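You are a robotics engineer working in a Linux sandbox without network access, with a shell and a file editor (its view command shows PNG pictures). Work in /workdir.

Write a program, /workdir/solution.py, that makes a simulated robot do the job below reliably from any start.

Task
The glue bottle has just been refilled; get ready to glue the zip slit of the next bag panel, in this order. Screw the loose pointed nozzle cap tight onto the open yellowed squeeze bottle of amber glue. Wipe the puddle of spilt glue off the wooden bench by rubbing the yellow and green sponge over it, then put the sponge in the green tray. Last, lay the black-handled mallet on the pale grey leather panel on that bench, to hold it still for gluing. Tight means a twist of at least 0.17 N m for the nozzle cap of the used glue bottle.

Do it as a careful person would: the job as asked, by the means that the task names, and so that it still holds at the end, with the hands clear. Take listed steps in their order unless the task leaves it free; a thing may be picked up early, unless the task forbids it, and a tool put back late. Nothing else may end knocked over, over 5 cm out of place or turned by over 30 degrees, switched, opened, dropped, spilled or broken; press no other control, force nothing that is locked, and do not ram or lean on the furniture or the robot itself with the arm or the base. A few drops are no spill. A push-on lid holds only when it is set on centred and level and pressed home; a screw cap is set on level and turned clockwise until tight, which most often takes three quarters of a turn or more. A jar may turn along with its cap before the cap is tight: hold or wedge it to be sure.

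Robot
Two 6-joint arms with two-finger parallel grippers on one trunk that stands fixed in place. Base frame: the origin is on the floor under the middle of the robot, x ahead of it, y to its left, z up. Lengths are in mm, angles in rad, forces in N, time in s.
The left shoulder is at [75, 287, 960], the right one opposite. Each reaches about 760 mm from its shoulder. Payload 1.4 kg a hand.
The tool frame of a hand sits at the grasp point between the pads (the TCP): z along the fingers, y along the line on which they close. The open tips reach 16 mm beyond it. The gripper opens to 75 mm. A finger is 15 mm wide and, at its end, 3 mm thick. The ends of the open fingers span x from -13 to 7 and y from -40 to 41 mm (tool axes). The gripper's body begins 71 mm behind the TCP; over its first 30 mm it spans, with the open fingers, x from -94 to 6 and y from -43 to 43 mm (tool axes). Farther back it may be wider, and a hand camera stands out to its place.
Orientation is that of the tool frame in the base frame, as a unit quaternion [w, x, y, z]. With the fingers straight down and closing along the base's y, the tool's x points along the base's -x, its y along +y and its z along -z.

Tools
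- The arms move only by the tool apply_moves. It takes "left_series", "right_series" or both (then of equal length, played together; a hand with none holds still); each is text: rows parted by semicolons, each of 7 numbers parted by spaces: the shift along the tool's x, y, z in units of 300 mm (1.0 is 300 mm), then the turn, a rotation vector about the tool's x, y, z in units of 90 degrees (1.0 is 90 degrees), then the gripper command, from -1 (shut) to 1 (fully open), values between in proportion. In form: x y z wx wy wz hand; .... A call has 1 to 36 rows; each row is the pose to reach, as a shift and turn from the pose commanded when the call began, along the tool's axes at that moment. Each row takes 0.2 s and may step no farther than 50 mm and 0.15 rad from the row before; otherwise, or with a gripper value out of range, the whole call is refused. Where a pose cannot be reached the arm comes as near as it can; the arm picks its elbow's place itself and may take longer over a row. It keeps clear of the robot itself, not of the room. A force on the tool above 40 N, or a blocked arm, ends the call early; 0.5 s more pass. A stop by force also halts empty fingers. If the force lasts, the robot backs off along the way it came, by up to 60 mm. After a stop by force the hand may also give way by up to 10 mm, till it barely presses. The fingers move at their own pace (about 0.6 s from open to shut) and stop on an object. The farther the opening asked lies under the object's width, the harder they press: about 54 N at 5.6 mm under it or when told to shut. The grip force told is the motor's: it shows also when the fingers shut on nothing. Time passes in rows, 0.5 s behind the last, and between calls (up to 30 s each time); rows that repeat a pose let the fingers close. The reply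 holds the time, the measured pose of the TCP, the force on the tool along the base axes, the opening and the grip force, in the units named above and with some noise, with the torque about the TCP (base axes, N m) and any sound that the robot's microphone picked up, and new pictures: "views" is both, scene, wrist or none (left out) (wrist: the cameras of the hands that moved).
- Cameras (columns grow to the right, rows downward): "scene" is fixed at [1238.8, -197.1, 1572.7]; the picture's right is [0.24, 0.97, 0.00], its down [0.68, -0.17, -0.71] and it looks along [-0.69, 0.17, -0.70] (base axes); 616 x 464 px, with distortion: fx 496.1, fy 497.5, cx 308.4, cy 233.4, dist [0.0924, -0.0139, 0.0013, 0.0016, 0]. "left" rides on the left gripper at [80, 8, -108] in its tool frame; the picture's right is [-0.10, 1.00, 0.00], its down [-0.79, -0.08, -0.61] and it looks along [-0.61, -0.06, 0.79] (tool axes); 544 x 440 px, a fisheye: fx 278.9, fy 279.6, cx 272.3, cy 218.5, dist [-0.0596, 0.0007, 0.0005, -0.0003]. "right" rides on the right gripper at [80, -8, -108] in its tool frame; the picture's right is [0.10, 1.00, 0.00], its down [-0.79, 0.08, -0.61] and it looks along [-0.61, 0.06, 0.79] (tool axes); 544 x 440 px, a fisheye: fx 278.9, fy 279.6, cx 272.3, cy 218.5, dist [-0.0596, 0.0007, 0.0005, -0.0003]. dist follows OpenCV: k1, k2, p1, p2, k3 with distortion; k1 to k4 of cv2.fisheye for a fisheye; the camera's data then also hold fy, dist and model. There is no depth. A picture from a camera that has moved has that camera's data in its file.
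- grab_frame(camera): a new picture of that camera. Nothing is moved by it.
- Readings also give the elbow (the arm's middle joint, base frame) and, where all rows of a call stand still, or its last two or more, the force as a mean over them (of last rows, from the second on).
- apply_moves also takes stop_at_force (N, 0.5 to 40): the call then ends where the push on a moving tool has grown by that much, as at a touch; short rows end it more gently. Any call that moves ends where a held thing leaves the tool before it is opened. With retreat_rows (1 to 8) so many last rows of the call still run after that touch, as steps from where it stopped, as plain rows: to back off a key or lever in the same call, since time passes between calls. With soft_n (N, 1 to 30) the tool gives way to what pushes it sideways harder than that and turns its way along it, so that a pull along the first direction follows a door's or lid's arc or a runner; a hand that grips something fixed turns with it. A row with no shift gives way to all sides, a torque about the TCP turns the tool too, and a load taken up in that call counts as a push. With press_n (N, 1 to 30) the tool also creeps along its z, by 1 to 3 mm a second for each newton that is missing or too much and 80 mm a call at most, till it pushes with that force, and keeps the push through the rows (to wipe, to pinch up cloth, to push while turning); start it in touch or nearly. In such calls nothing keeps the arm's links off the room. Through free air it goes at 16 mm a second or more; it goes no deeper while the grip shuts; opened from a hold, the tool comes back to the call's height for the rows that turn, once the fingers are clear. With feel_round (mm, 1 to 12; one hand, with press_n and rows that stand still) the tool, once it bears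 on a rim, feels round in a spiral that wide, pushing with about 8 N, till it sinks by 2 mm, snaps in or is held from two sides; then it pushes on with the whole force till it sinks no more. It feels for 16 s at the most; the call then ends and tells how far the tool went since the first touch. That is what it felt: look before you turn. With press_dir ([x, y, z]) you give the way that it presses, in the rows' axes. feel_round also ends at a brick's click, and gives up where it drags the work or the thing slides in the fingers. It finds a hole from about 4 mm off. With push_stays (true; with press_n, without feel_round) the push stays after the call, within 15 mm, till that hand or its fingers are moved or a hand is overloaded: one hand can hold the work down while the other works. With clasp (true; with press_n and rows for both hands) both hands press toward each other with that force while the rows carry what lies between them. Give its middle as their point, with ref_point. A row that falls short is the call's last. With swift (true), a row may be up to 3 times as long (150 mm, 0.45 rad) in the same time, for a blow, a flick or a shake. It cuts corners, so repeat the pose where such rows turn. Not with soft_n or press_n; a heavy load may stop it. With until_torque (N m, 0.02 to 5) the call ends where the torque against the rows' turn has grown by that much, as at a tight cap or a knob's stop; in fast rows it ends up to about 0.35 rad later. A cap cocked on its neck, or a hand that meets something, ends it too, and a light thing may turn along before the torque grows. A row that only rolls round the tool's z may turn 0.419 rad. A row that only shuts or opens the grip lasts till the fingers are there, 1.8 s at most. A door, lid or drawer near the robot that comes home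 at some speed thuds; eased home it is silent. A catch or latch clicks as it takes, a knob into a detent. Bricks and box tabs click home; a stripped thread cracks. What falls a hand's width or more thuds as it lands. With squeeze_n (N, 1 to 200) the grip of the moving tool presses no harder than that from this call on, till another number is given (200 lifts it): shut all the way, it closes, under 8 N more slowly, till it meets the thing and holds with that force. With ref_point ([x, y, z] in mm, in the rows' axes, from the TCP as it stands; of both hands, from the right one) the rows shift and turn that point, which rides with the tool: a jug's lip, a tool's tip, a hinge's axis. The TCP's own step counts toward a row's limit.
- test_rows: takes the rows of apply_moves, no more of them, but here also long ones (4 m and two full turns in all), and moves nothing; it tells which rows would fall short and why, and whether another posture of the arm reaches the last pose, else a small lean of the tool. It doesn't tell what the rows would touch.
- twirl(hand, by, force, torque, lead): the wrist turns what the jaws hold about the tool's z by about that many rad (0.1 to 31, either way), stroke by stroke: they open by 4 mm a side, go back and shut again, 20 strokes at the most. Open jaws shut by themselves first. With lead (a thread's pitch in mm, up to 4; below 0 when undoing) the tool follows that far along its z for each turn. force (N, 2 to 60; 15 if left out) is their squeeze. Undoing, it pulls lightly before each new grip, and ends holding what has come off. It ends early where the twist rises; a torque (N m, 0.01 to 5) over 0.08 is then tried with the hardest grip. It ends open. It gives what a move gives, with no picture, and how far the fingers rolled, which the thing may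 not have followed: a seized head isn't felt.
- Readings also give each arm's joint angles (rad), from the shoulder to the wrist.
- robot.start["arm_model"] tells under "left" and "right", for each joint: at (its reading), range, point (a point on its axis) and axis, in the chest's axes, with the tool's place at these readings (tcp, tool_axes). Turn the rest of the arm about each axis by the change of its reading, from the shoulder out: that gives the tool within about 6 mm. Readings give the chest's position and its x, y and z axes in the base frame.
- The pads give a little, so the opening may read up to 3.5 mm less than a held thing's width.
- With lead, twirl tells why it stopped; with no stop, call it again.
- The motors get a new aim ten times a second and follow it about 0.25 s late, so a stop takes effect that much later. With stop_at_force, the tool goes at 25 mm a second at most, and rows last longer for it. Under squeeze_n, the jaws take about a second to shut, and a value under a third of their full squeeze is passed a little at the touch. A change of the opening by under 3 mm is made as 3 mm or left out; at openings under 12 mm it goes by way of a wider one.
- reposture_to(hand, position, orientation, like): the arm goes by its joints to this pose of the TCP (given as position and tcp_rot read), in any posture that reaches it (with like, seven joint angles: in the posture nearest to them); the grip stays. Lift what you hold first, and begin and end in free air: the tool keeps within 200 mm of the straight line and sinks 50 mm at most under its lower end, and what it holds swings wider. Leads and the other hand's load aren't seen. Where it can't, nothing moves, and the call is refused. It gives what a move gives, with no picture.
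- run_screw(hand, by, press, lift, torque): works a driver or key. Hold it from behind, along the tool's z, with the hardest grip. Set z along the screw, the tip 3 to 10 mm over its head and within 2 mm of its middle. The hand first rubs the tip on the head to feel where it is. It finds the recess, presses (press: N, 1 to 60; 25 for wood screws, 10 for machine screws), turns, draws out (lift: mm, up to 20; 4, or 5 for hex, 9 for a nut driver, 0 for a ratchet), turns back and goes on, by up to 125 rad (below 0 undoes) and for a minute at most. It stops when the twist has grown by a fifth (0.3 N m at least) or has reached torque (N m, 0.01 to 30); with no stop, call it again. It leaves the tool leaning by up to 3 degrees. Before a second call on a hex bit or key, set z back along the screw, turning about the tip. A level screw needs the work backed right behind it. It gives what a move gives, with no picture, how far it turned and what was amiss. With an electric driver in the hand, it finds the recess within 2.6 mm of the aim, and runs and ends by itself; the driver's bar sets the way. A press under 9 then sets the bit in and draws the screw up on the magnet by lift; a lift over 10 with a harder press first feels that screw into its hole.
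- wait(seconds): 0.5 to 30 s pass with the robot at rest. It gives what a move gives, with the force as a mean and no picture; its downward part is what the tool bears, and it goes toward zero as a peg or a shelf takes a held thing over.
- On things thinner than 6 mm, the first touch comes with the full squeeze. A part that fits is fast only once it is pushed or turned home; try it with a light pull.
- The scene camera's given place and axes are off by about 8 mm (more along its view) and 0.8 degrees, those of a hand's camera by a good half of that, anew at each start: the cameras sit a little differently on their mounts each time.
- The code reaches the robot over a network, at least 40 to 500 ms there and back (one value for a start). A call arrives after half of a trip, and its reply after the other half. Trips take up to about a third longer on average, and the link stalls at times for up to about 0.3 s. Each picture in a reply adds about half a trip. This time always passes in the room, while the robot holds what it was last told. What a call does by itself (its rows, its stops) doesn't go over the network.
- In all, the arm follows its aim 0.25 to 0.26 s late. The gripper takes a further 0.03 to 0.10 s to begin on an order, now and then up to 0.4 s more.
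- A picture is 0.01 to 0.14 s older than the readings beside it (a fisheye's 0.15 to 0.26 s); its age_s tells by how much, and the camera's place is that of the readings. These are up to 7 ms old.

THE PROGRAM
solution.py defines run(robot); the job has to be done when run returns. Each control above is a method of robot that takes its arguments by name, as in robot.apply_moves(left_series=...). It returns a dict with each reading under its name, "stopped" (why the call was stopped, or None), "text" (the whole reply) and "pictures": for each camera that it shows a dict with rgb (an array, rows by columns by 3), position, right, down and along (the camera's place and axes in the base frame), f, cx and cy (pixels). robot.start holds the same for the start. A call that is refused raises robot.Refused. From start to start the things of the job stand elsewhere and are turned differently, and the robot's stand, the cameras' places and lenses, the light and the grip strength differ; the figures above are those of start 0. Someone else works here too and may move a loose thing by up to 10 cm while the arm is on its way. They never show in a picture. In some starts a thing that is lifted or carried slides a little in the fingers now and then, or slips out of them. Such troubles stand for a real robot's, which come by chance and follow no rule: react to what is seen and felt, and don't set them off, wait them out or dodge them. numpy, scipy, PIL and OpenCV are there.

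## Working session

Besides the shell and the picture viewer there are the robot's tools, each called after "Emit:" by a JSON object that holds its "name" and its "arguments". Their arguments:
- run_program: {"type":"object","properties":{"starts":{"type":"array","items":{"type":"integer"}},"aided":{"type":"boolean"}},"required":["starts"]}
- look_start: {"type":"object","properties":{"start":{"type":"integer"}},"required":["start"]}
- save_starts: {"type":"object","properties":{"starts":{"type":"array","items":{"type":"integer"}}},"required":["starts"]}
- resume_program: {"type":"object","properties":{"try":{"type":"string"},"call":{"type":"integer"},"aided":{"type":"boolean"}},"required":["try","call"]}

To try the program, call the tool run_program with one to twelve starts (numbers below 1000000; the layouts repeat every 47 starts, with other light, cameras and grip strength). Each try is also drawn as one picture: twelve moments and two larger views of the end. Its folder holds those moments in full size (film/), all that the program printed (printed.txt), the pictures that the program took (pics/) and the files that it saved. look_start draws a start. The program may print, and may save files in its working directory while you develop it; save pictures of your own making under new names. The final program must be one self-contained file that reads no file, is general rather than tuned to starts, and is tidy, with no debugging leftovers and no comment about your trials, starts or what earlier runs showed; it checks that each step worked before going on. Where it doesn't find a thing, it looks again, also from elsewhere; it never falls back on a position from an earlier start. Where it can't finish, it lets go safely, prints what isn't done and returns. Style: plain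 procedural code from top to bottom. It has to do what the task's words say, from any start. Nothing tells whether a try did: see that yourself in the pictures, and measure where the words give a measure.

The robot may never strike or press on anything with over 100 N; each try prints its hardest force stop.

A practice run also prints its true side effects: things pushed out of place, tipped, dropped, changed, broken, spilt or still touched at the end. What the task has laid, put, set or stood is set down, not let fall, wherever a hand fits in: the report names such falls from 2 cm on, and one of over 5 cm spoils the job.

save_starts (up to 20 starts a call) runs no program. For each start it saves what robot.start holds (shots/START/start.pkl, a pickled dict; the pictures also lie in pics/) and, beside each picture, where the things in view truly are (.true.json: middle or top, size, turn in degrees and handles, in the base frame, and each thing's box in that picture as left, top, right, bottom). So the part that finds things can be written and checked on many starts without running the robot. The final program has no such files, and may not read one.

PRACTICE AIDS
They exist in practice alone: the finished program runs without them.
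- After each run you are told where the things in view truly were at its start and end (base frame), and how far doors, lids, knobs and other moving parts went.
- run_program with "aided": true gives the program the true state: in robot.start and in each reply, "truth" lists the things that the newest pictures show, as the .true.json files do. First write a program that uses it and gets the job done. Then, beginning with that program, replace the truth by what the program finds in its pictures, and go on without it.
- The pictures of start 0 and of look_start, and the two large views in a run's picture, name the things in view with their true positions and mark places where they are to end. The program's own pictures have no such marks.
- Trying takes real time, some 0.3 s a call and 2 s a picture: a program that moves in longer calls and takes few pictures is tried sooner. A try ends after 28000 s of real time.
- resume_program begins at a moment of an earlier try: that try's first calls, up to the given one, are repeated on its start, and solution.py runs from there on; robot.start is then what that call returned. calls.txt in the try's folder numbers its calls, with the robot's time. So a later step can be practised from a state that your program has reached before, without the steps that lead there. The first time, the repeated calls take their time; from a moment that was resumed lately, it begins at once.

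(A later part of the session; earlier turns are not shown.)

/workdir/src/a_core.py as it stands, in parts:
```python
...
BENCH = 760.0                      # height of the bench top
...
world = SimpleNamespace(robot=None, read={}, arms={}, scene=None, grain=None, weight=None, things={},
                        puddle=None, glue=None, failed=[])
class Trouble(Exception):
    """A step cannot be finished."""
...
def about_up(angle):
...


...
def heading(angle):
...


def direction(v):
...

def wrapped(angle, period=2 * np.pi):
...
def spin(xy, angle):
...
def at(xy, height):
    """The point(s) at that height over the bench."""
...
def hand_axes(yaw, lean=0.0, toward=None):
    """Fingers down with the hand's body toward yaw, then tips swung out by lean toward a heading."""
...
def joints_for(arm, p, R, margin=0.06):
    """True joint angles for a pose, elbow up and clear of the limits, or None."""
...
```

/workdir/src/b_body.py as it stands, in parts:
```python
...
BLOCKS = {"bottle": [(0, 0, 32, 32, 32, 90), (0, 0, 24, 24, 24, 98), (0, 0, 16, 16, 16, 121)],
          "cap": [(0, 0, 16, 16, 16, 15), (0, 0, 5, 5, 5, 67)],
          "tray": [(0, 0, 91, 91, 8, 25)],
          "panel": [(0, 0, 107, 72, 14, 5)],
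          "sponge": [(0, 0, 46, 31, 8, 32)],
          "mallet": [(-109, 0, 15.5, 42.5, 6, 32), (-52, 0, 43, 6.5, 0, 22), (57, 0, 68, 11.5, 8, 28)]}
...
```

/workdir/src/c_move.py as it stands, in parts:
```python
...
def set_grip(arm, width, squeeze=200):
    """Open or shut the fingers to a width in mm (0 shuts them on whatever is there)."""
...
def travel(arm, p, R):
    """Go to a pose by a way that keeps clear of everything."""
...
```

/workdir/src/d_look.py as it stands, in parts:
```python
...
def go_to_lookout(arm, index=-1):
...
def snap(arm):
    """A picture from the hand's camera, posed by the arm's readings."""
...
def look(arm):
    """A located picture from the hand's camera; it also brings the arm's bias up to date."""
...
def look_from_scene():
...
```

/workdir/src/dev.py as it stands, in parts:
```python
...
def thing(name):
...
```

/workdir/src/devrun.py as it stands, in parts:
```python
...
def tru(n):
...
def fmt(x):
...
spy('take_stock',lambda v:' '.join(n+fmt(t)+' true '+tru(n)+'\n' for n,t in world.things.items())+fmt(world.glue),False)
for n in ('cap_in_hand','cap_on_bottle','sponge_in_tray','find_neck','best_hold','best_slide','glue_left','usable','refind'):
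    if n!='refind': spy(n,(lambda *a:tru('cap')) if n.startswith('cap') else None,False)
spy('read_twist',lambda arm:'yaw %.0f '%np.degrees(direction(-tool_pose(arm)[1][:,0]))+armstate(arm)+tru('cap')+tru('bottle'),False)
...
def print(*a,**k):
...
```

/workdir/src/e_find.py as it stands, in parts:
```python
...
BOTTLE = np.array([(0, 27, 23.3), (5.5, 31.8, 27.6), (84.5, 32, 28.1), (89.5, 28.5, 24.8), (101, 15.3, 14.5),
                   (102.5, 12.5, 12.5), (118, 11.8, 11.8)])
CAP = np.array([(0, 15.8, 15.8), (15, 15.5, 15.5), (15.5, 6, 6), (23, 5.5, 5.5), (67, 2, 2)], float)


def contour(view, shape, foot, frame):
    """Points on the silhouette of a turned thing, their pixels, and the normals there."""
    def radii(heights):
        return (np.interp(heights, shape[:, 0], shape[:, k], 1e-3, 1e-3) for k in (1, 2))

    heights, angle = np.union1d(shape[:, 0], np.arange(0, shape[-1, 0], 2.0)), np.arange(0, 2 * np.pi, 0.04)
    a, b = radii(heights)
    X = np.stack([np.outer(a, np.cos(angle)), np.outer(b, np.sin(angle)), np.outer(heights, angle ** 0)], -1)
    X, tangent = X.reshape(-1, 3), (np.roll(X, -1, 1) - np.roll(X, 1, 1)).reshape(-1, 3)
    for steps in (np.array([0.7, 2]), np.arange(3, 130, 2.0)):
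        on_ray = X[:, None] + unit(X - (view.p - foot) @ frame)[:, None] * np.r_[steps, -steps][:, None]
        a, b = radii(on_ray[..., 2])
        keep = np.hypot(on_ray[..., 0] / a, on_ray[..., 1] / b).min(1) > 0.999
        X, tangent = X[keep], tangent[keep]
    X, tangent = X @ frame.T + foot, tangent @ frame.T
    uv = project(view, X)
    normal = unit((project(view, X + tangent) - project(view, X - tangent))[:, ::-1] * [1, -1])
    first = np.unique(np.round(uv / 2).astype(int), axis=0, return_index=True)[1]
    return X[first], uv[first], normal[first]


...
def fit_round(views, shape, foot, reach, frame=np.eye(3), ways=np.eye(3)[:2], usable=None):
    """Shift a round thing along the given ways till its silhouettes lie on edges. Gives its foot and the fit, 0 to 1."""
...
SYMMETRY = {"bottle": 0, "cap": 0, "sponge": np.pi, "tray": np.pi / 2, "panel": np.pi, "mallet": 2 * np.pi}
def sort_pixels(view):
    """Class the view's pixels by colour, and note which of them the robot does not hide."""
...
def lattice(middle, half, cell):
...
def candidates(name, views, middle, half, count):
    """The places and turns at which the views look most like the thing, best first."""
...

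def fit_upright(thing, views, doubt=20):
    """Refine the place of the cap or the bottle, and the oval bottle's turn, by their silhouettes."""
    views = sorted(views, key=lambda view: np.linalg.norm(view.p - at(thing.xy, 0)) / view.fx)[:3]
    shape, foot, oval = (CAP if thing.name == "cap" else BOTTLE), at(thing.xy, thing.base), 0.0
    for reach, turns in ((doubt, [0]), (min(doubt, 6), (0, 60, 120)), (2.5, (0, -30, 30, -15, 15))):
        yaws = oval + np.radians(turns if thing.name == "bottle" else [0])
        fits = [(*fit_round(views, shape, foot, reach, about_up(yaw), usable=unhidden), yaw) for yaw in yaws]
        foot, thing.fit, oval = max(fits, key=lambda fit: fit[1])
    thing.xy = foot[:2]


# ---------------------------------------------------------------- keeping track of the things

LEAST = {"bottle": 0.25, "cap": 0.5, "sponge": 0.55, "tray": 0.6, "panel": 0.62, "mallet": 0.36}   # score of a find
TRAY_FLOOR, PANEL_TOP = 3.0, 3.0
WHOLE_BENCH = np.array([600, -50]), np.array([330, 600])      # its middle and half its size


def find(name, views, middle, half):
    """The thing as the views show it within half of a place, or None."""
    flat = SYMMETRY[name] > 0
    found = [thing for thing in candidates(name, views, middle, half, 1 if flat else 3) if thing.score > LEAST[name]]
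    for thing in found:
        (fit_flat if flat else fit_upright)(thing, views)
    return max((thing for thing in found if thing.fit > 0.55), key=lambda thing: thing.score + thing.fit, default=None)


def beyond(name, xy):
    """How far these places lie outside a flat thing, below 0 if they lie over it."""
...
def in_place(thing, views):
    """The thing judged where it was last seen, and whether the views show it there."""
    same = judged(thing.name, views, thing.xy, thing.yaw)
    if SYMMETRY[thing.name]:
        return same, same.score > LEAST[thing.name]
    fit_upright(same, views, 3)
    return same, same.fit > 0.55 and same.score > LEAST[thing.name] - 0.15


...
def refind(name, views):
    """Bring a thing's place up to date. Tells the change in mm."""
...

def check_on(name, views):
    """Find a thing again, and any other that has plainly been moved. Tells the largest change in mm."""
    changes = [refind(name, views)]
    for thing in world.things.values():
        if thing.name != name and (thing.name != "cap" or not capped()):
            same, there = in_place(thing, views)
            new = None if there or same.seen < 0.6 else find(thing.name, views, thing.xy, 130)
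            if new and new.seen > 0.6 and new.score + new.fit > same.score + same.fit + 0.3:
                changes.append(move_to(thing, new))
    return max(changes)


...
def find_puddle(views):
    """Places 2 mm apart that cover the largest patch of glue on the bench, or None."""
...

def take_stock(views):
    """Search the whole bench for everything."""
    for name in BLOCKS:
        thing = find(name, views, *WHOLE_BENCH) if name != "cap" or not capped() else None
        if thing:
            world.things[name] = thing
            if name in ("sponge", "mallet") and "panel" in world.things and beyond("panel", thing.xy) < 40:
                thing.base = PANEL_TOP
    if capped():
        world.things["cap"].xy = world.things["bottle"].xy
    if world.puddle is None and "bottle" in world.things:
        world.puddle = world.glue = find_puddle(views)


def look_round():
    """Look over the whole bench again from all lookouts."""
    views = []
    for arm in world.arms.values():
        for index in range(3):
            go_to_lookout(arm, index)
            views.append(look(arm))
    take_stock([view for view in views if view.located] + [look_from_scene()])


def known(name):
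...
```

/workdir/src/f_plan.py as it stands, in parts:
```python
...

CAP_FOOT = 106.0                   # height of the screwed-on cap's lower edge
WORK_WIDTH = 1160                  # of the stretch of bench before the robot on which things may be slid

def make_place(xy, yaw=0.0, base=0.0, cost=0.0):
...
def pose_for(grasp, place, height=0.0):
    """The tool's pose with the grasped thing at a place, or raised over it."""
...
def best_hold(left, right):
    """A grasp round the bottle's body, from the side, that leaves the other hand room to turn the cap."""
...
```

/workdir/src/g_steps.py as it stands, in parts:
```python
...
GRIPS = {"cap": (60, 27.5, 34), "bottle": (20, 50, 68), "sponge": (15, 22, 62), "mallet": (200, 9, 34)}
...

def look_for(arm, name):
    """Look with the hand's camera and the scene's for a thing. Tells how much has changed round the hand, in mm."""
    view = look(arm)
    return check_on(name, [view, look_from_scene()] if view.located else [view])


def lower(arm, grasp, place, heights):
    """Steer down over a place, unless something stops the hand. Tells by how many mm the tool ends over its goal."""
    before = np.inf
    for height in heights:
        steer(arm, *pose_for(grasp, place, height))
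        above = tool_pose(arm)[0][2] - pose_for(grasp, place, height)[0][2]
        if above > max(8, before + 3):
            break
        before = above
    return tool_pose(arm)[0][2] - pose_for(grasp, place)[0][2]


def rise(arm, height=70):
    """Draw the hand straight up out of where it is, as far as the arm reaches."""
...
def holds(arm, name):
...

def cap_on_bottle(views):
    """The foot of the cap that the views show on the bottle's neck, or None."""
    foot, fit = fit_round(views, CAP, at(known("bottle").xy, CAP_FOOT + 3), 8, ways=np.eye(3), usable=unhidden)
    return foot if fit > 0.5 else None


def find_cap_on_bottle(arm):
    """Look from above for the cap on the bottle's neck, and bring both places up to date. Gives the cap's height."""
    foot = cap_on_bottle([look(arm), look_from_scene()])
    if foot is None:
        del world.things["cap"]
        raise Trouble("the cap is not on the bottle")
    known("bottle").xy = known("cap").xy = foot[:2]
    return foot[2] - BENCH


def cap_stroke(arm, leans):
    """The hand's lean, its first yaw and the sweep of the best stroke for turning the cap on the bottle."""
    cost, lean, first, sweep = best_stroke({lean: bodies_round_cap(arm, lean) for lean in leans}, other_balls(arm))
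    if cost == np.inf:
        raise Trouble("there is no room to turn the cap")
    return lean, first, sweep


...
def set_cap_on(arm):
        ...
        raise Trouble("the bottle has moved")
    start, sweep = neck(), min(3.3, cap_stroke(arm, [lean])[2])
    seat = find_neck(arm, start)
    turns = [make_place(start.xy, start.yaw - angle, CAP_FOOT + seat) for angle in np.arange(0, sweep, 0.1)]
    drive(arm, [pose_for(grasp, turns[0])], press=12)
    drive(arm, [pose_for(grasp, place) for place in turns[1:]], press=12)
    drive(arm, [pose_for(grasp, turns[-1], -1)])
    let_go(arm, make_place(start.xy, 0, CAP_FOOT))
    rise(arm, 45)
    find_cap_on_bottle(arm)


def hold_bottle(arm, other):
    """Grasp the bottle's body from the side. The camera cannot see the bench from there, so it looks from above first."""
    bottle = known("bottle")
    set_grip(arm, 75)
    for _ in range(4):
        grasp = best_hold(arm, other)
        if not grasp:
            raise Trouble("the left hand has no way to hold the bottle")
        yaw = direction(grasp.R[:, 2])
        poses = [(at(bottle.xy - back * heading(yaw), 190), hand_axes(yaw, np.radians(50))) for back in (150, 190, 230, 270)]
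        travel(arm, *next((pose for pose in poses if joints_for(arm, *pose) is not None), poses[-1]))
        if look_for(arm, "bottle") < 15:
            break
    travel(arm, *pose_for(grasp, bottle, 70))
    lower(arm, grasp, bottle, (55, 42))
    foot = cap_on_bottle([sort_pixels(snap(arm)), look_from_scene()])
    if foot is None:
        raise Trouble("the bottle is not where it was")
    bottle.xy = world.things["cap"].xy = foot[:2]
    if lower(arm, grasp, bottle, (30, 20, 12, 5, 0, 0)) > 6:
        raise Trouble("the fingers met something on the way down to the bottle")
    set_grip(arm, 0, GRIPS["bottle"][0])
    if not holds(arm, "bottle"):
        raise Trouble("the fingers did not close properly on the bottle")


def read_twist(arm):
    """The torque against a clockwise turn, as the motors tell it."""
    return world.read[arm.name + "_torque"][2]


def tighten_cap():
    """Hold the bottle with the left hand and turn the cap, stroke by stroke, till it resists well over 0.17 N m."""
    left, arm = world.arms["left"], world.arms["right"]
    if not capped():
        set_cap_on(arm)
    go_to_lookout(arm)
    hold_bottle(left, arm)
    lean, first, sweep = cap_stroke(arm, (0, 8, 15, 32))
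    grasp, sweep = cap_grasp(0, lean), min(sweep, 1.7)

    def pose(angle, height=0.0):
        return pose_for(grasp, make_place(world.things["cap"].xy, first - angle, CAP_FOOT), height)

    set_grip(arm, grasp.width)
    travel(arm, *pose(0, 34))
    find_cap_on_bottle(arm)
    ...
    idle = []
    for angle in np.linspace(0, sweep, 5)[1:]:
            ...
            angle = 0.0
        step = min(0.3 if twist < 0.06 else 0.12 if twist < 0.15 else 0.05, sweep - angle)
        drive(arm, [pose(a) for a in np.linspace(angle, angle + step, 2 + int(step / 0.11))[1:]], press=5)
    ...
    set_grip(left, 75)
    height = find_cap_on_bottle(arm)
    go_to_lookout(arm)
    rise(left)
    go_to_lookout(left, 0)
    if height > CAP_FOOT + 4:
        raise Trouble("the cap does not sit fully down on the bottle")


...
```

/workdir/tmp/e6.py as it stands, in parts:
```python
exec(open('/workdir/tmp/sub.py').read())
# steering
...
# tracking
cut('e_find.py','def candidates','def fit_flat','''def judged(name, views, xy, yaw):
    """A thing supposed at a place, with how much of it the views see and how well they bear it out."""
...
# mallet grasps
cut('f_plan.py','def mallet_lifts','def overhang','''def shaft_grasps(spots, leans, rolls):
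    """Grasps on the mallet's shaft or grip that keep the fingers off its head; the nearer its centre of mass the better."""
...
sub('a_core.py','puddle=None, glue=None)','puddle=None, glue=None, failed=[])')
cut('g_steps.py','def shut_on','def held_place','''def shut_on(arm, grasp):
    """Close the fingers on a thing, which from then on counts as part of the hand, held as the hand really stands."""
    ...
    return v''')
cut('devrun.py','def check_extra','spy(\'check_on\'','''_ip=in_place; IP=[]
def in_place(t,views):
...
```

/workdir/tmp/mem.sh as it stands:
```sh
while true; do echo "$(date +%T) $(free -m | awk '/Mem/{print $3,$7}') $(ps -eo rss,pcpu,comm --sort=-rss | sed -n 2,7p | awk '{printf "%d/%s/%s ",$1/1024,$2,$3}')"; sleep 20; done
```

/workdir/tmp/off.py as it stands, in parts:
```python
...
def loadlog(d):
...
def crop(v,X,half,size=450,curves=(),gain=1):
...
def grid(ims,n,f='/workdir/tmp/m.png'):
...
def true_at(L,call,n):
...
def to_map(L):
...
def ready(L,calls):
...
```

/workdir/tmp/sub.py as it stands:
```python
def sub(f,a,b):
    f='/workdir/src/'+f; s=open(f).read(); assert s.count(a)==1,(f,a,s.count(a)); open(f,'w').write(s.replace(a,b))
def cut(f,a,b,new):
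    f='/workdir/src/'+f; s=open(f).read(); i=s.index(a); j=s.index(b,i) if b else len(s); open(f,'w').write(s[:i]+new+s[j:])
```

```bash
cd /workdir && cat >> src/e_find.py <<'E'
E
python - <<'E'
exec(open('/workdir/tmp/sub.py').read())
sub('e_find.py','''(23, 5.5, 5.5), (67, 2, 2)], float)
''','''(23, 5.5, 5.5), (67, 2, 2)], float)
MALLET_HEAD = np.array([(0, 10.5, 10.5), (1.5, 13.3, 13.3), (5, 15, 15), (80, 15, 15), (83.5, 13.3, 13.3), (85, 10.5, 10.5)])
MALLET_GRIP = np.array([(0, 9.5, 9.5), (4, 11, 11), (132, 11.5, 11.5), (136, 9, 9)], float)
''')
sub('e_find.py','''# ---------------------------------------------------------------- keeping track''','''def fit_mallet(thing, views):
    """Refine the mallet's place by the silhouettes of its head and its grip."""
    views = sorted(views, key=lambda view: np.linalg.norm(view.p - at(thing.xy, 0)) / view.fx)[:3]
    along, across, up = about_up(thing.yaw).T
    foot = at(thing.xy, thing.base)
    heads = [fit_round(views, MALLET_HEAD, foot + (shift - 109) * along - 42.5 * across + 15 * up, 8,
                       np.c_[up, along, across], np.array([along, across]), unhidden) for shift in (0, -14, 14, -28, 28)]
    head, thing.fit = max(heads, key=lambda fit: fit[1])
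    head = head + 42.5 * across
    grip = fit_round(views, MALLET_GRIP, head + 98 * along - 3.5 * up, 14, np.c_[across, up, along], across[None], unhidden)[0]
    thing.yaw += np.arctan2((grip - head) @ across, 166)
    thing.xy = head[:2] + 109 * heading(thing.yaw)


# ---------------------------------------------------------------- keeping track''')
E
cat > tmp/t65.py <<'E'
exec(open('/workdir/tmp/off.py').read())
import time
ims=[]
for run,c0 in (('028_start198',221),('027_start143',227),('028_start194',244),('028_start210',302),('027_start151',258),('028_start188',255)):
    L=loadlog(run); f,rot,sc=to_map(L)
    for c,n,vs,mid,half,r in L['looks']:
        if n=='mallet' and c==c0:
            V=ready(L,vs); th=SimpleNamespace(**r); t0=time.time(); fit_mallet(th,V)
            t=true_at(L,c,'mallet'); yaw=np.radians(t['yaw']-90)+rot
            print(run,c,'%.0f %.0f %.0f'%(*spin(th.xy-f(t['centre']),-yaw),np.degrees(wrapped(th.yaw-yaw))),th.fit,time.time()-t0)
            along, across, up = about_up(th.yaw).T; foot=at(th.xy,0)
            for v in V:
                X=contour(v,MALLET_HEAD,foot-109*along-42.5*across+15*up,np.c_[up,along,across])[0]
                Y=contour(v,MALLET_GRIP,foot-11*along+11.5*up,np.c_[across,up,along])[0]
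                ims.append(crop(v,foot-(60 if v.name!='scene' else 0)*along,130 if v.name!='scene' else 70,400,curves=[X[::2],Y[::2]]))
            break
grid(ims,4)
E
python tmp/t65.py
```

```text
028_start198 221 0 -1 0 0.76856416 0.2463369369506836
027_start143 227 -2 -0 0 0.6418785 0.2806401252746582
028_start194 244 -2 5 7 0.50013244 0.257035493850708
028_start210 302 -1 -0 -0 0.66029996 0.22574520111083984
027_start151 258 1 -1 -0 0.7589276 0.29065942764282227
028_start188 255 -1 -1 0 0.7432381 0.24083852767944336
```

View /workdir/tmp/m.png

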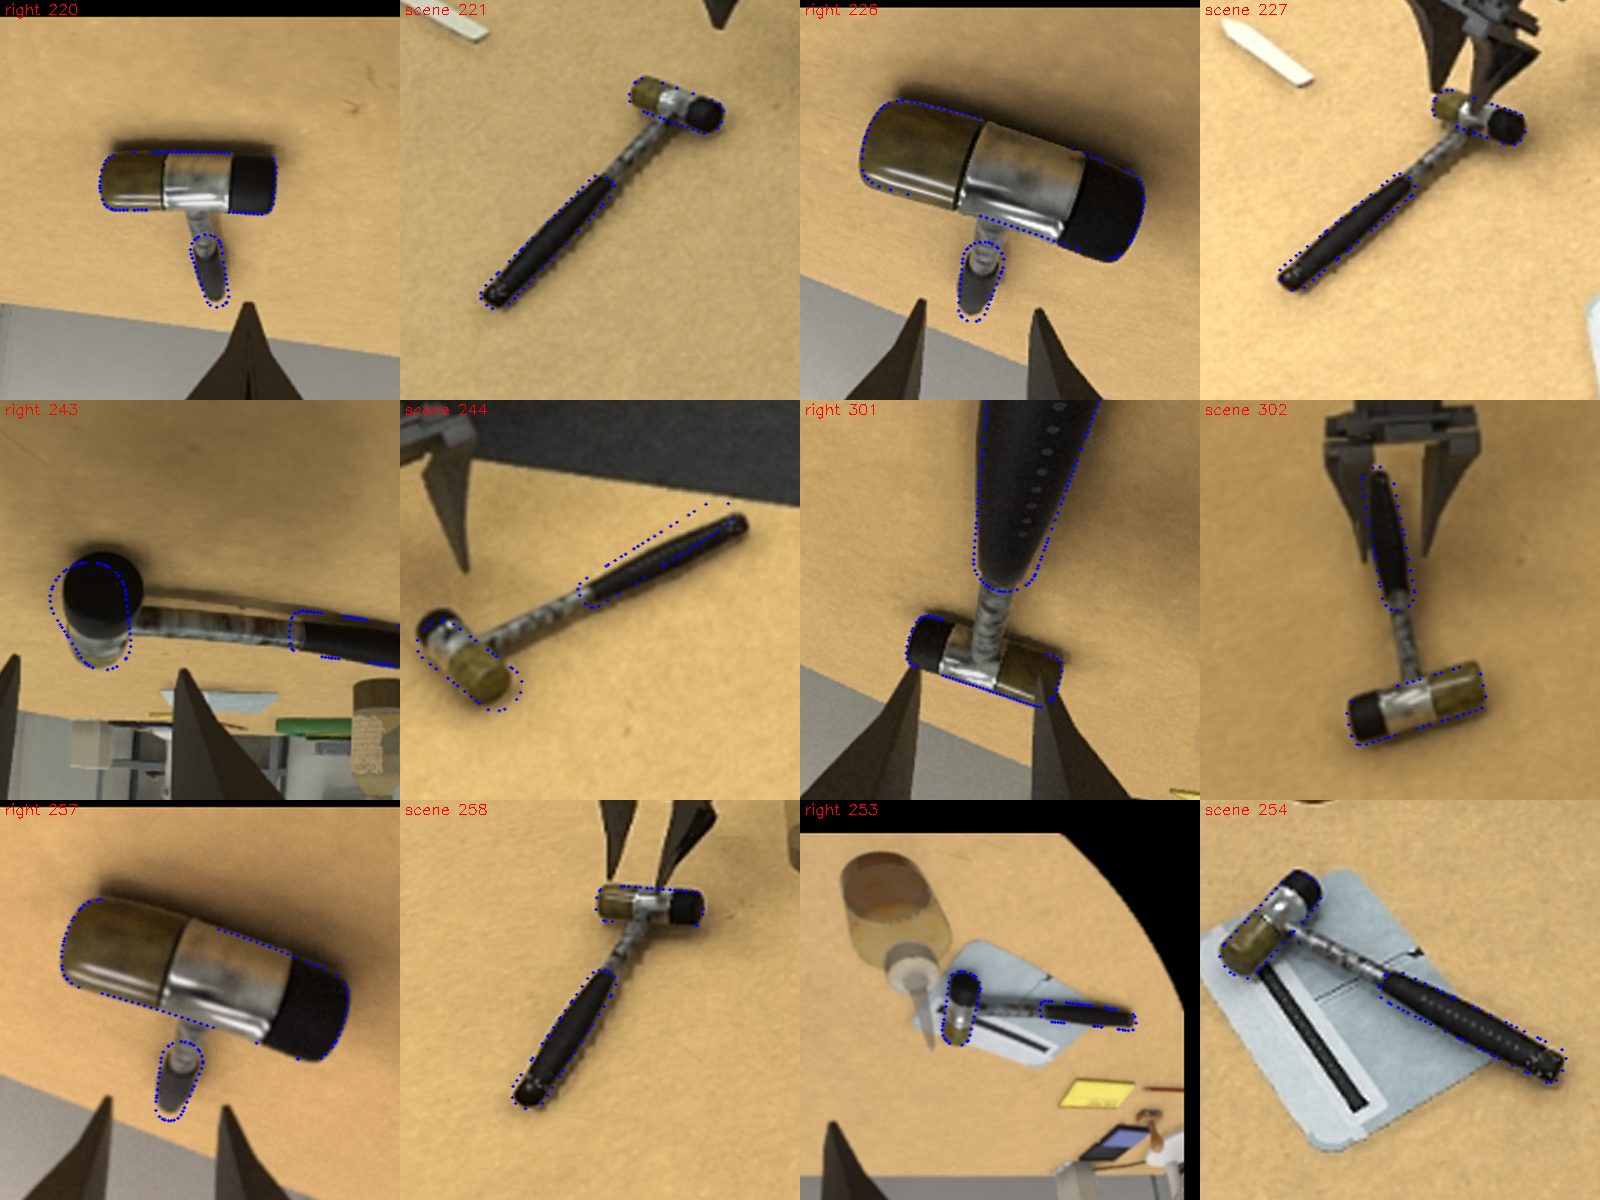

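```bash
cd /workdir && grep -h "bias" runs/028_start194/out.txt | tail -8; grep -h "bias" runs/02[78]*/out.txt | awk '{gsub(/[][]/," "); m=0; for(i=4;i<=9;i++){v=$i<0?-$i:$i; if(v>m)m=v}; if(m>6||$10<60) print}' | head -40; grep -c "False" runs/02[78]*/out.txt | tr '\n' ' '
```

```text
[214]    bias left [ 2.8  2.  -0.1 -0.2 -0.6 -0.4] 289
[217]    bias right [-0.6 -2.4 -0.3 -0.   0.5 -0.4] 337
[221]    bias right [-0.4  0.4 -0.1 -0.1  0.1  0.1] 261
[234]    bias right [-9.5 -1.9 -2.2  1.7 -2.5  0.8] 207
[239]    bias right [ 0.8  2.9 -2.   0.4  3.6  0.9] 251
[243]    bias right [-0.7 -2.8  0.   0.   0.2 -1.1] 160
[255]    bias right [-1.3  0.7 -0.8  0.2 -1.2  1.4] 187
[267]    bias right [-0.8  2.   2.   1.6 -0.7 -0.6] 780
 54     bias left  -1.4  6.3 -6.6  2.3  0.6 -0.3  195
 512     bias right   3.5  0.1  6.2  0.3 -4.  -0.   491
 234     bias right  -9.5 -1.9 -2.2  1.7 -2.5  0.8  207
 63     bias left  -0.6  4.3 -6.6  3.  -0.3 -1.2  279
 188     bias left  -0.8  6.7 -8.3  3.9  0.4  0.3  272
 54     bias left   1.1  5.9 -6.1  3.5 -0.8  0.5  359
runs/027_start141/out.txt:0 runs/027_start143/out.txt:0 runs/027_start146/out.txt:0 runs/027_start147/out.txt:0 runs/027_start151/out.txt:0 runs/027_start163/out.txt:0 runs/028_start188/out.txt:0 runs/028_start194/out.txt:0 runs/028_start198/out.txt:0 runs/028_start210/out.txt:0 runs/028_start215/out.txt:0 runs/028_start217/out.txt:0 
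```

```bash
cd /workdir && python - <<'E'
exec(open('/workdir/tmp/sub.py').read())
cut('e_find.py','MALLET_GRIP =','\n\n\ndef contour','''MALLET_GRIP = np.array([(0, 8, 8), (35, 11.3, 11.3), (70, 11.8, 11.8), (130, 9.5, 9.5), (134, 7, 7)])''')
cut('e_find.py','def fit_upright','def fit_mallet','''def nearest_views(views, xy):
    return sorted(views, key=lambda view: np.linalg.norm(view.p - at(xy, 0)) / view.fx)[:3]


def fit_upright(thing, views, doubt=20):
    """Refine the place of the cap or the bottle, and the oval bottle's turn, by their silhouettes."""
    views = nearest_views(views, thing.xy)
    shape, foot, oval = (CAP if thing.name == "cap" else BOTTLE), at(thing.xy, thing.base), 0.0
    for reach, turns in ((doubt, [0]), (min(doubt, 6), (0, 60, 120)), (2.5, (0, -30, 30, -15, 15))):
        yaws = oval + np.radians(turns if thing.name == "bottle" else [0])
        fits = [(*fit_round(views, shape, foot, reach, about_up(yaw), usable=unhidden), yaw) for yaw in yaws]
        foot, thing.fit, oval = max(fits, key=lambda fit: fit[1])
    thing.xy = foot[:2]


''')
cut('e_find.py','def fit_mallet','# ---------------------------------------------------------------- keeping','''def fit_mallet(thing, views, doubt=30):
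    """Refine the mallet's place by the silhouettes of its head and its grip."""
    views = nearest_views(views, thing.xy)
    for shifts in (lattice(0, [doubt, doubt / 2], 14.0).reshape(-1, 2), np.zeros((1, 2))):
        along, across, up = about_up(thing.yaw).T
        ways = np.array([along, across])
        ends = at(thing.xy, thing.base + 15) + (shifts - [109, 42.5]) @ ways
        heads = [fit_round(views, MALLET_HEAD, end, 8, np.c_[up, along, across], ways, unhidden) for end in ends]
        end, head_fit = max(heads, key=lambda fit: fit[1])
        head = end + 42.5 * across
        grip, grip_fit = fit_round(views, MALLET_GRIP, head + 99 * along - 3.5 * up, 16, np.c_[across, up, along], ways[1:], unhidden)
        thing.yaw += np.arctan2((grip - head) @ across, 166)
        thing.xy, thing.fit = head[:2] + 109 * heading(thing.yaw), (2 * head_fit + grip_fit) / 3


''')
sub('e_find.py','''        (fit_flat if flat else fit_upright)(thing, views)
''','''        FITS.get(name, fit_flat)(thing, views)
''')
sub('e_find.py','''    flat = SYMMETRY[name] > 0
    found = [thing for thing in candidates(name, views, middle, half, 1 if flat else 3) if thing.score > LEAST[name]]
''','''    found = [thing for thing in candidates(name, views, middle, half, 1 if SYMMETRY[name] else 3) if thing.score > LEAST[name]]
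''')
sub('e_find.py','''    if SYMMETRY[thing.name]:
        return same, same.score > LEAST[thing.name]
    fit_upright(same, views, 3)
''','''    if thing.name not in FITS:
        return same, same.score > LEAST[thing.name]
    FITS[thing.name](same, views, 3)
''')
sub('e_find.py','''TRAY_FLOOR, PANEL_TOP =''','''FITS = {"bottle": fit_upright, "cap": fit_upright, "mallet": fit_mallet}      # of the things known by their silhouettes
TRAY_FLOOR, PANEL_TOP =''')
E
cat > tmp/t64.py <<'E'
exec(open('/workdir/tmp/off.py').read())
import time
for run in sys.argv[1:]:
    L=loadlog(run); f,rot,sc=to_map(L); s=run[9:]; last=None
    for c,n,vs,mid,half,r in L['looks']:
        if n=='mallet' and (c==12 or (len(vs)==2 and c>200 and L['by'][vs[0]].name=='right')) and len(s)<300:
            V=ready(L,vs); th=find('mallet',V,mid,half)
            t=true_at(L,c,'mallet'); yaw=np.radians(t['yaw']-90)+rot
            s+=' | %d: '%c+('%.0f %.0f %.0f s%.2f f%.2f'%(*spin(th.xy-f(t['centre']),-yaw),np.degrees(wrapped(th.yaw-yaw)),th.score,th.fit) if th else 'NONE')
    print(s.replace('0.','.'),flush=True)
E
(python tmp/t64.py $(ls runs | grep "^027") > tmp/a.txt & python tmp/t64.py $(ls runs | grep "^028") > tmp/b.txt; wait); cat tmp/a.txt tmp/b.txt
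```

```text
141 | 12: -2 2 1 s.47 f.76
143 | 12: -1 -1 1 s.44 f.78 | 223: -1 -1 0 s.52 f.73 | 227: -1 -1 -0 s.46 f.66 | 251: 0 -1 0 s.66 f.79
146 | 12: -3 -0 0 s.43 f.74 | 204: -3 -1 0 s.47 f.68 | 208: -3 -1 -0 s.47 f.69 | 221: -2 -1 -0 s.49 f.70 | 225: -3 -1 -0 s.60 f.73 | 229: -3 -1 -0 s.55 f.69 | 253: -0 -1 0 s.55 f.78
147 | 12: 0 1 -1 s.49 f.73 | 215: 3 2 0 s.65 f.76 | 219: 3 2 0 s.63 f.74 | 232: -1 -0 1 s.63 f.77 | 236: 1 -0 0 s.52 f.75 | 240: -0 -1 0 s.47 f.73 | 265: -0 -1 1 s.65 f.76
151 | 12: 1 -0 1 s.49 f.72 | 224: 0 -1 -0 s.53 f.74 | 228: 1 -1 -0 s.49 f.75 | 233: 1 -1 -0 s.50 f.74 | 237: 1 -1 -0 s.50 f.75 | 250: 1 -1 -0 s.51 f.76 | 254: 0 -1 -0 s.53 f.75 | 258: 1 -1 -0 s.48 f.76 | 282: 0 -1 1 s.59 f.73
163 | 12: -1 0 -0 s.52 f.74 | 222: 0 1 0 s.65 f.73 | 226: 1 1 0 s.63 f.71 | 239: 1 2 0 s.63 f.74 | 243: -0 2 0 s.59 f.73 | 247: -0 2 0 s.62 f.69 | 273: 1 1 0 s.63 f.72 | 277: 0 2 -0 s.65 f.72 | 290: -0 2 0 s.59 f.71 | 294: -0 2 0 s.62 f.74 | 298: -0 2 0 s.59 f.69 | 311: -1 2 0 s.61 f.71
188 | 12: -2 2 1 s.49 f.72 | 227: -1 1 1 s.47 f.68 | 231: -1 1 0 s.45 f.69 | 255: -1 -1 0 s.57 f.76
194 | 12: 0 1 -1 s.46 f.77 | 218: 0 2 -0 s.63 f.71 | 222: -6 1 -0 s.60 f.69 | 235: -1 2 0 s.58 f.73 | 240: -0 1 0 s.40 f.70 | 244: -1 1 -0 s.40 f.69 | 269: -0 -1 1 s.58 f.76
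198 | 12: 0 -1 -0 s.48 f.79 | 221: 0 -1 -0 s.52 f.78 | 225: 1 -1 0 s.48 f.77 | 238: 1 -1 1 s.53 f.78 | 242: 1 -1 0 s.55 f.77 | 246: 0 -1 0 s.49 f.74 | 259: 1 -1 1 s.51 f.77 | 263: 1 -1 1 s.54 f.78 | 267: 0 -1 1 s.46 f.74 | 291: 1 -1 0 s.58 f.78
210 | 12: -1 0 -0 s.51 f.77 | 298: -1 1 -0 s.61 f.74 | 302: -1 0 -0 s.61 f.70 | 326: -0 1 0 s.54 f.70
215 | 12: 1 0 0 s.51 f.76
217 | 12: 2 -0 0 s.60 f.76 | 207: 2 -0 -0 s.59 f.73 | 211: 1 -0 -0 s.59 f.72 | 224: 1 -1 -0 s.61 f.72 | 228: 1 -1 -0 s.67 f.77 | 232: 1 -1 -0 s.63 f.70 | 256: 1 -1 0 s.60 f.81
```

```bash
cd /workdir && python - <<'E'
exec(open('/workdir/tmp/sub.py').read())
sub('e_find.py','1 if SYMMETRY[name] else 3','3 if name in FITS else 1')
sub('e_find.py','"tray": 0.6, "panel": 0.62, "mallet": 0.36','"tray": 0.5, "panel": 0.62, "mallet": 0.3')
E
cat > tmp/t66.py <<'E'
exec(open('/workdir/tmp/off.py').read())
import re
for run in sys.argv[1:]:
    L=loadlog(run); f,rot,sc=to_map(L); s=run[9:]
    txt=open(f'/workdir/runs/{run}/out.txt').read()
    sets=[(c,vs) for c,n,vs,mid,half,r in L['looks'] if n=='bottle' and len(vs)>2][:2]
    sets+=[(int(c),[int(c)-1,int(c)]) for c in re.findall(r'\[(\d+)\] cap_on_bottle',txt)[:4]]
    sets+=[(int(c),[int(c)-1,int(c)]) for c in re.findall(r'\[(\d+)\] check_on bottle',txt)[1:2]]
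    for c,vs in sets:
        V=ready(L,vs); t=true_at(L,c,'cap'); b=f(true_at(L,c,'bottle')['centre'])
        foot,fit=fit_round(nearest_views(V,b),CAP,at(b,109),8,ways=np.eye(3),usable=unhidden)
        s+=' | %d%s f%.2f %.0f'%(c,V[0].name[0]+str(len(V)),fit,np.linalg.norm(foot[:2]-b))+(' %+.1f'%(foot[2]-t['centre'][2]+32) if t['centre'][2]>850 else ' off')
    print(s.replace('f0.','f.'),flush=True)
E
(python tmp/t66.py $(ls runs | grep "^027") > tmp/a.txt & python tmp/t66.py $(ls runs | grep "^028") > tmp/b.txt; wait); cat tmp/a.txt tmp/b.txt
```

```text
141 | 12s7 f.33 4 off | 239l7 f.73 1 -1.2 | 50r2 f.76 0 -0.2 | 60l2 f.69 8 +1.2 | 71r2 f.83 1 -0.5 | 159r2 f.78 2 +0.2 | 55l2 f.73 2 -0.8
143 | 12s7 f.32 6 off | 50r2 f.75 1 -0.5 | 61l2 f.71 1 +0.5 | 72r2 f.76 1 -0.5 | 154r2 f.76 0 -0.8 | 56l2 f.72 0 -0.5
146 | 12s7 f.36 5 off | 50r2 f.76 1 -1.2 | 60l2 f.69 4 +2.2 | 72r2 f.74 1 -0.2 | 141r2 f.71 1 -1.5 | 55l2 f.72 0 -1.0
147 | 12s7 f.35 7 off | 50r2 f.75 0 -0.5 | 60l2 f.66 1 +0.8 | 71r2 f.74 1 -1.0 | 147r2 f.73 1 -1.8 | 55l2 f.72 0 -0.8
151 | 12s7 f.36 5 off | 58r2 f.75 0 -1.5 | 68l2 f.68 1 +0.0 | 79r2 f.74 1 -3.8 | 154r2 f.75 0 -3.0 | 63l2 f.74 0 -1.2
163 | 12s7 f.39 5 off | 269l7 f.71 0 -1.0 | 50r2 f.77 1 -1.0 | 60l2 f.65 2 -0.2 | 71r2 f.70 0 -1.2 | 153r2 f.68 1 -1.2 | 55l2 f.72 1 -0.2
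188 | 12s7 f.35 5 off | 50r2 f.75 0 -1.0 | 60l2 f.71 5 +1.2 | 71r2 f.74 2 +0.0 | 159r2 f.76 1 -1.5 | 55l2 f.72 1 -1.0
194 | 12s7 f.35 12 off | 50r2 f.77 0 -1.0 | 60l2 f.61 4 -1.2 | 71r2 f.76 0 -1.2 | 148r2 f.76 0 -1.2 | 55l2 f.74 0 -0.2
198 | 12s7 f.37 5 off | 50r2 f.74 2 -2.5 | 60l2 f.65 3 -0.2 | 71r2 f.75 1 -2.0 | 149r2 f.00 2 -1.0 | 55l2 f.71 0 -1.0
210 | 12s7 f.39 5 off | 184l7 f.74 1 -0.8 | 58r2 f.75 1 -1.0 | 69l2 f.66 2 +2.0 | 80r2 f.73 0 -0.8 | 162r2 f.75 1 -1.2 | 64l2 f.69 1 -0.2
215 | 12s7 f.27 5 off | 194l7 f.78 1 -1.5 | 50r2 f.75 1 -2.5 | 60l2 f.74 1 +0.2 | 71r2 f.68 5 +2.2 | 175r2 f.73 1 -1.5 | 55l2 f.58 1 -1.5
217 | 12s7 f.32 4 off | 50r2 f.73 2 -3.2 | 60l2 f.65 2 +1.2 | 71r2 f.75 1 -2.0 | 139r2 f.74 0 -1.8 | 55l2 f.69 1 -0.8
```

```bash
cd /workdir && python - <<'E'
exec(open('/workdir/tmp/sub.py').read())
sub('f_plan.py','''CAP_FOOT = 106.0                   # height of the screwed-on cap's lower edge
''','')
sub('e_find.py','''TRAY_FLOOR, PANEL_TOP = 3.0, 3.0
''','''TRAY_FLOOR, PANEL_TOP = 3.0, 3.0
CAP_FOOT = 106.0                   # height of the screwed-on cap's lower edge
''')
sub('e_find.py','''def check_on(name''','''def find_cap_on_bottle(views):
    """Look for the cap on the bottle's neck, and bring both places up to date. Tells whether it is there."""
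    bottle = known("bottle")
    foot, fit = fit_round(nearest_views(views, bottle.xy), CAP, at(bottle.xy, CAP_FOOT + 3), 8, ways=np.eye(3), usable=unhidden)
    if fit > 0.5:
        bottle.xy = foot[:2]
        world.things["cap"] = SimpleNamespace(name="cap", xy=bottle.xy, yaw=0.0, base=foot[2] - BENCH)
    return fit > 0.5


def check_on(name''')
cut('e_find.py','def take_stock','def look_round','''def take_stock(views):
    """Search the whole bench for everything."""
    world.things.pop("cap", None)
    for name in BLOCKS:
        thing = None if name == "cap" and find_cap_on_bottle(views) else find(name, views, *WHOLE_BENCH)
        if thing:
            world.things[name] = thing
            if name in ("sponge", "mallet") and "panel" in world.things and beyond("panel", thing.xy) < 40:
                thing.base = PANEL_TOP
    if world.puddle is None:
        world.puddle = world.glue = find_puddle(views)


''')
cut('g_steps.py','def cap_on_bottle','def cap_stroke','''def check_cap_on(views):
    if not find_cap_on_bottle(views):
        raise Trouble("the cap is not seen on the bottle")


''')
sub('g_steps.py','''    rise(arm, 45)
    find_cap_on_bottle(arm)
''','''    rise(arm, 45)
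''')
cut('g_steps.py','def hold_bottle','def read_twist','''def hold_bottle(arm, other):
    """Grasp the bottle's body from the side. The camera cannot see the bench from there, so it looks from above first."""
    bottle = known("bottle")
    set_grip(arm, 75)
    for _ in range(4):
        grasp = best_hold(arm, other)
        if not grasp:
            raise Trouble("the left hand has no way to hold the bottle")
        yaw = direction(grasp.R[:, 2])
        poses = [(at(bottle.xy - back * heading(yaw), 190), hand_axes(yaw, np.radians(50))) for back in (150, 190, 230, 270)]
        travel(arm, *next((pose for pose in poses if joints_for(arm, *pose) is not None), poses[-1]))
        views = look_both(arm)
        if check_on("bottle", views) < 15:
            break
    check_cap_on(views)
    height = known("cap").base
    travel(arm, *pose_for(grasp, bottle, 70))
    lower(arm, grasp, bottle, (55, 42))
    check_cap_on([sort_pixels(snap(arm)), look_from_scene()])
    known("cap").base = height
    if lower(arm, grasp, bottle, (30, 20, 12, 5, 0, 0)) > 6:
        raise Trouble("the fingers met something on the way down to the bottle")
    set_grip(arm, 0, GRIPS["bottle"][0])
    if not holds(arm, "bottle"):
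        raise Trouble("the fingers did not close properly on the bottle")


''')
cut('g_steps.py','def look_for','def lower','''def look_both(arm):
    """Views from the hand's camera and the scene's; from the hand's alone if it cannot be located."""
    view = look(arm)
    return [view, look_from_scene()] if view.located else [view]


def look_for(arm, name):
    """Look for a thing again. Tells how much has changed round the hand, in mm."""
    return check_on(name, look_both(arm))


''')
sub('g_steps.py','''    find_cap_on_bottle(arm)
    lower(arm, grasp, make_place(known("cap").xy''','''    fit_upright(known("cap"), look_both(arm), 8)
    lower(arm, grasp, make_place(known("cap").xy''')
sub('g_steps.py','''0.05, sweep - angle)''','''0.05, 0.1 + turned, sweep - angle)''')
sub('g_steps.py','''    height = find_cap_on_bottle(arm)
    go_to_lookout(arm)
    rise(left)
    go_to_lookout(left, 0)
    if height > CAP_FOOT + 4:
''','''    go_to_lookout(arm)
    rise(left)
    go_to_lookout(left, 0)
    views = look_both(left)
    refind("bottle", views)
    check_cap_on(views)
    if known("cap").base > CAP_FOOT + 3:
''')
sub('devrun.py',"'cap_on_bottle',","'find_cap_on_bottle',")
sub('devrun.py',"(lambda *a:tru('cap')) if n.startswith('cap') else None","(lambda *a:fmt(world.things.get('cap'))+tru('cap')) if 'cap' in n else None")
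E
grep -n "truth\b" src/dev*.py | head -3; sed -n 1,12p runs/028_start188/calls.txt; ls runs/028_start188 runs/028_start188/film | head -30
```

```text
src/dev.py:24:    return [t for t in world.robot.start['truth'] if t['name'].startswith(name) and 'centre' in t][0]
src/dev.py:27:    return [t for t in world.read['truth'] if t['name'].startswith(name) and 'centre' in t]
src/devrun.py:7:        for t in r.get('truth',[]):
1 2.8 s apply_moves
2 3.2 s grab_frame
3 6.6 s apply_moves
4 6.9 s grab_frame
5 10.9 s apply_moves
6 11.3 s grab_frame
7 14.9 s apply_moves
8 15.3 s grab_frame
9 18.3 s apply_moves
10 18.6 s grab_frame
11 22.9 s apply_moves
12 23.2 s grab_frame
runs/028_start188:
calls.txt
film
film.png
log.pkl
out.txt
pics
printed.txt
solution.py

runs/028_start188/film:
00_0s.png
01_37s.png
02_75s.png
03_102s.png
04_121s.png
05_160s.png
06_201s.png
07_280s.png
08_334s.png
09_402s.png
10_491s.png
11_518s.png
```

```bash
cd /workdir && ls && wc -l src/* && cat build.sh && ps aux | grep -c mem.sh
```

```text
__pycache__
build.sh
old
pics
runs
shots
solution.py
src
start0
tmp
  310 src/a_core.py
   92 src/b_body.py
  118 src/c_move.py
  144 src/d_look.py
   30 src/dev.py
   67 src/devrun.py
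  339 src/e_find.py
   22 src/exp.py
   47 src/exp_cap.py
   23 src/exp_head.py
   62 src/exp_twist.py
  282 src/f_plan.py
  456 src/g_steps.py
 1992 total
cd /workdir; if [ "$1" = exp ]; then cat src/[a-f]_*.py $(ls src/g_*.py 2>/dev/null) src/dev.py src/exp.py > solution.py; elif [ "$1" = dev ]; then cat src/[a-g]_*.py src/dev.py src/devrun.py > solution.py; else cat src/[a-g]_*.py > solution.py; fi; python -m py_compile solution.py
2
```

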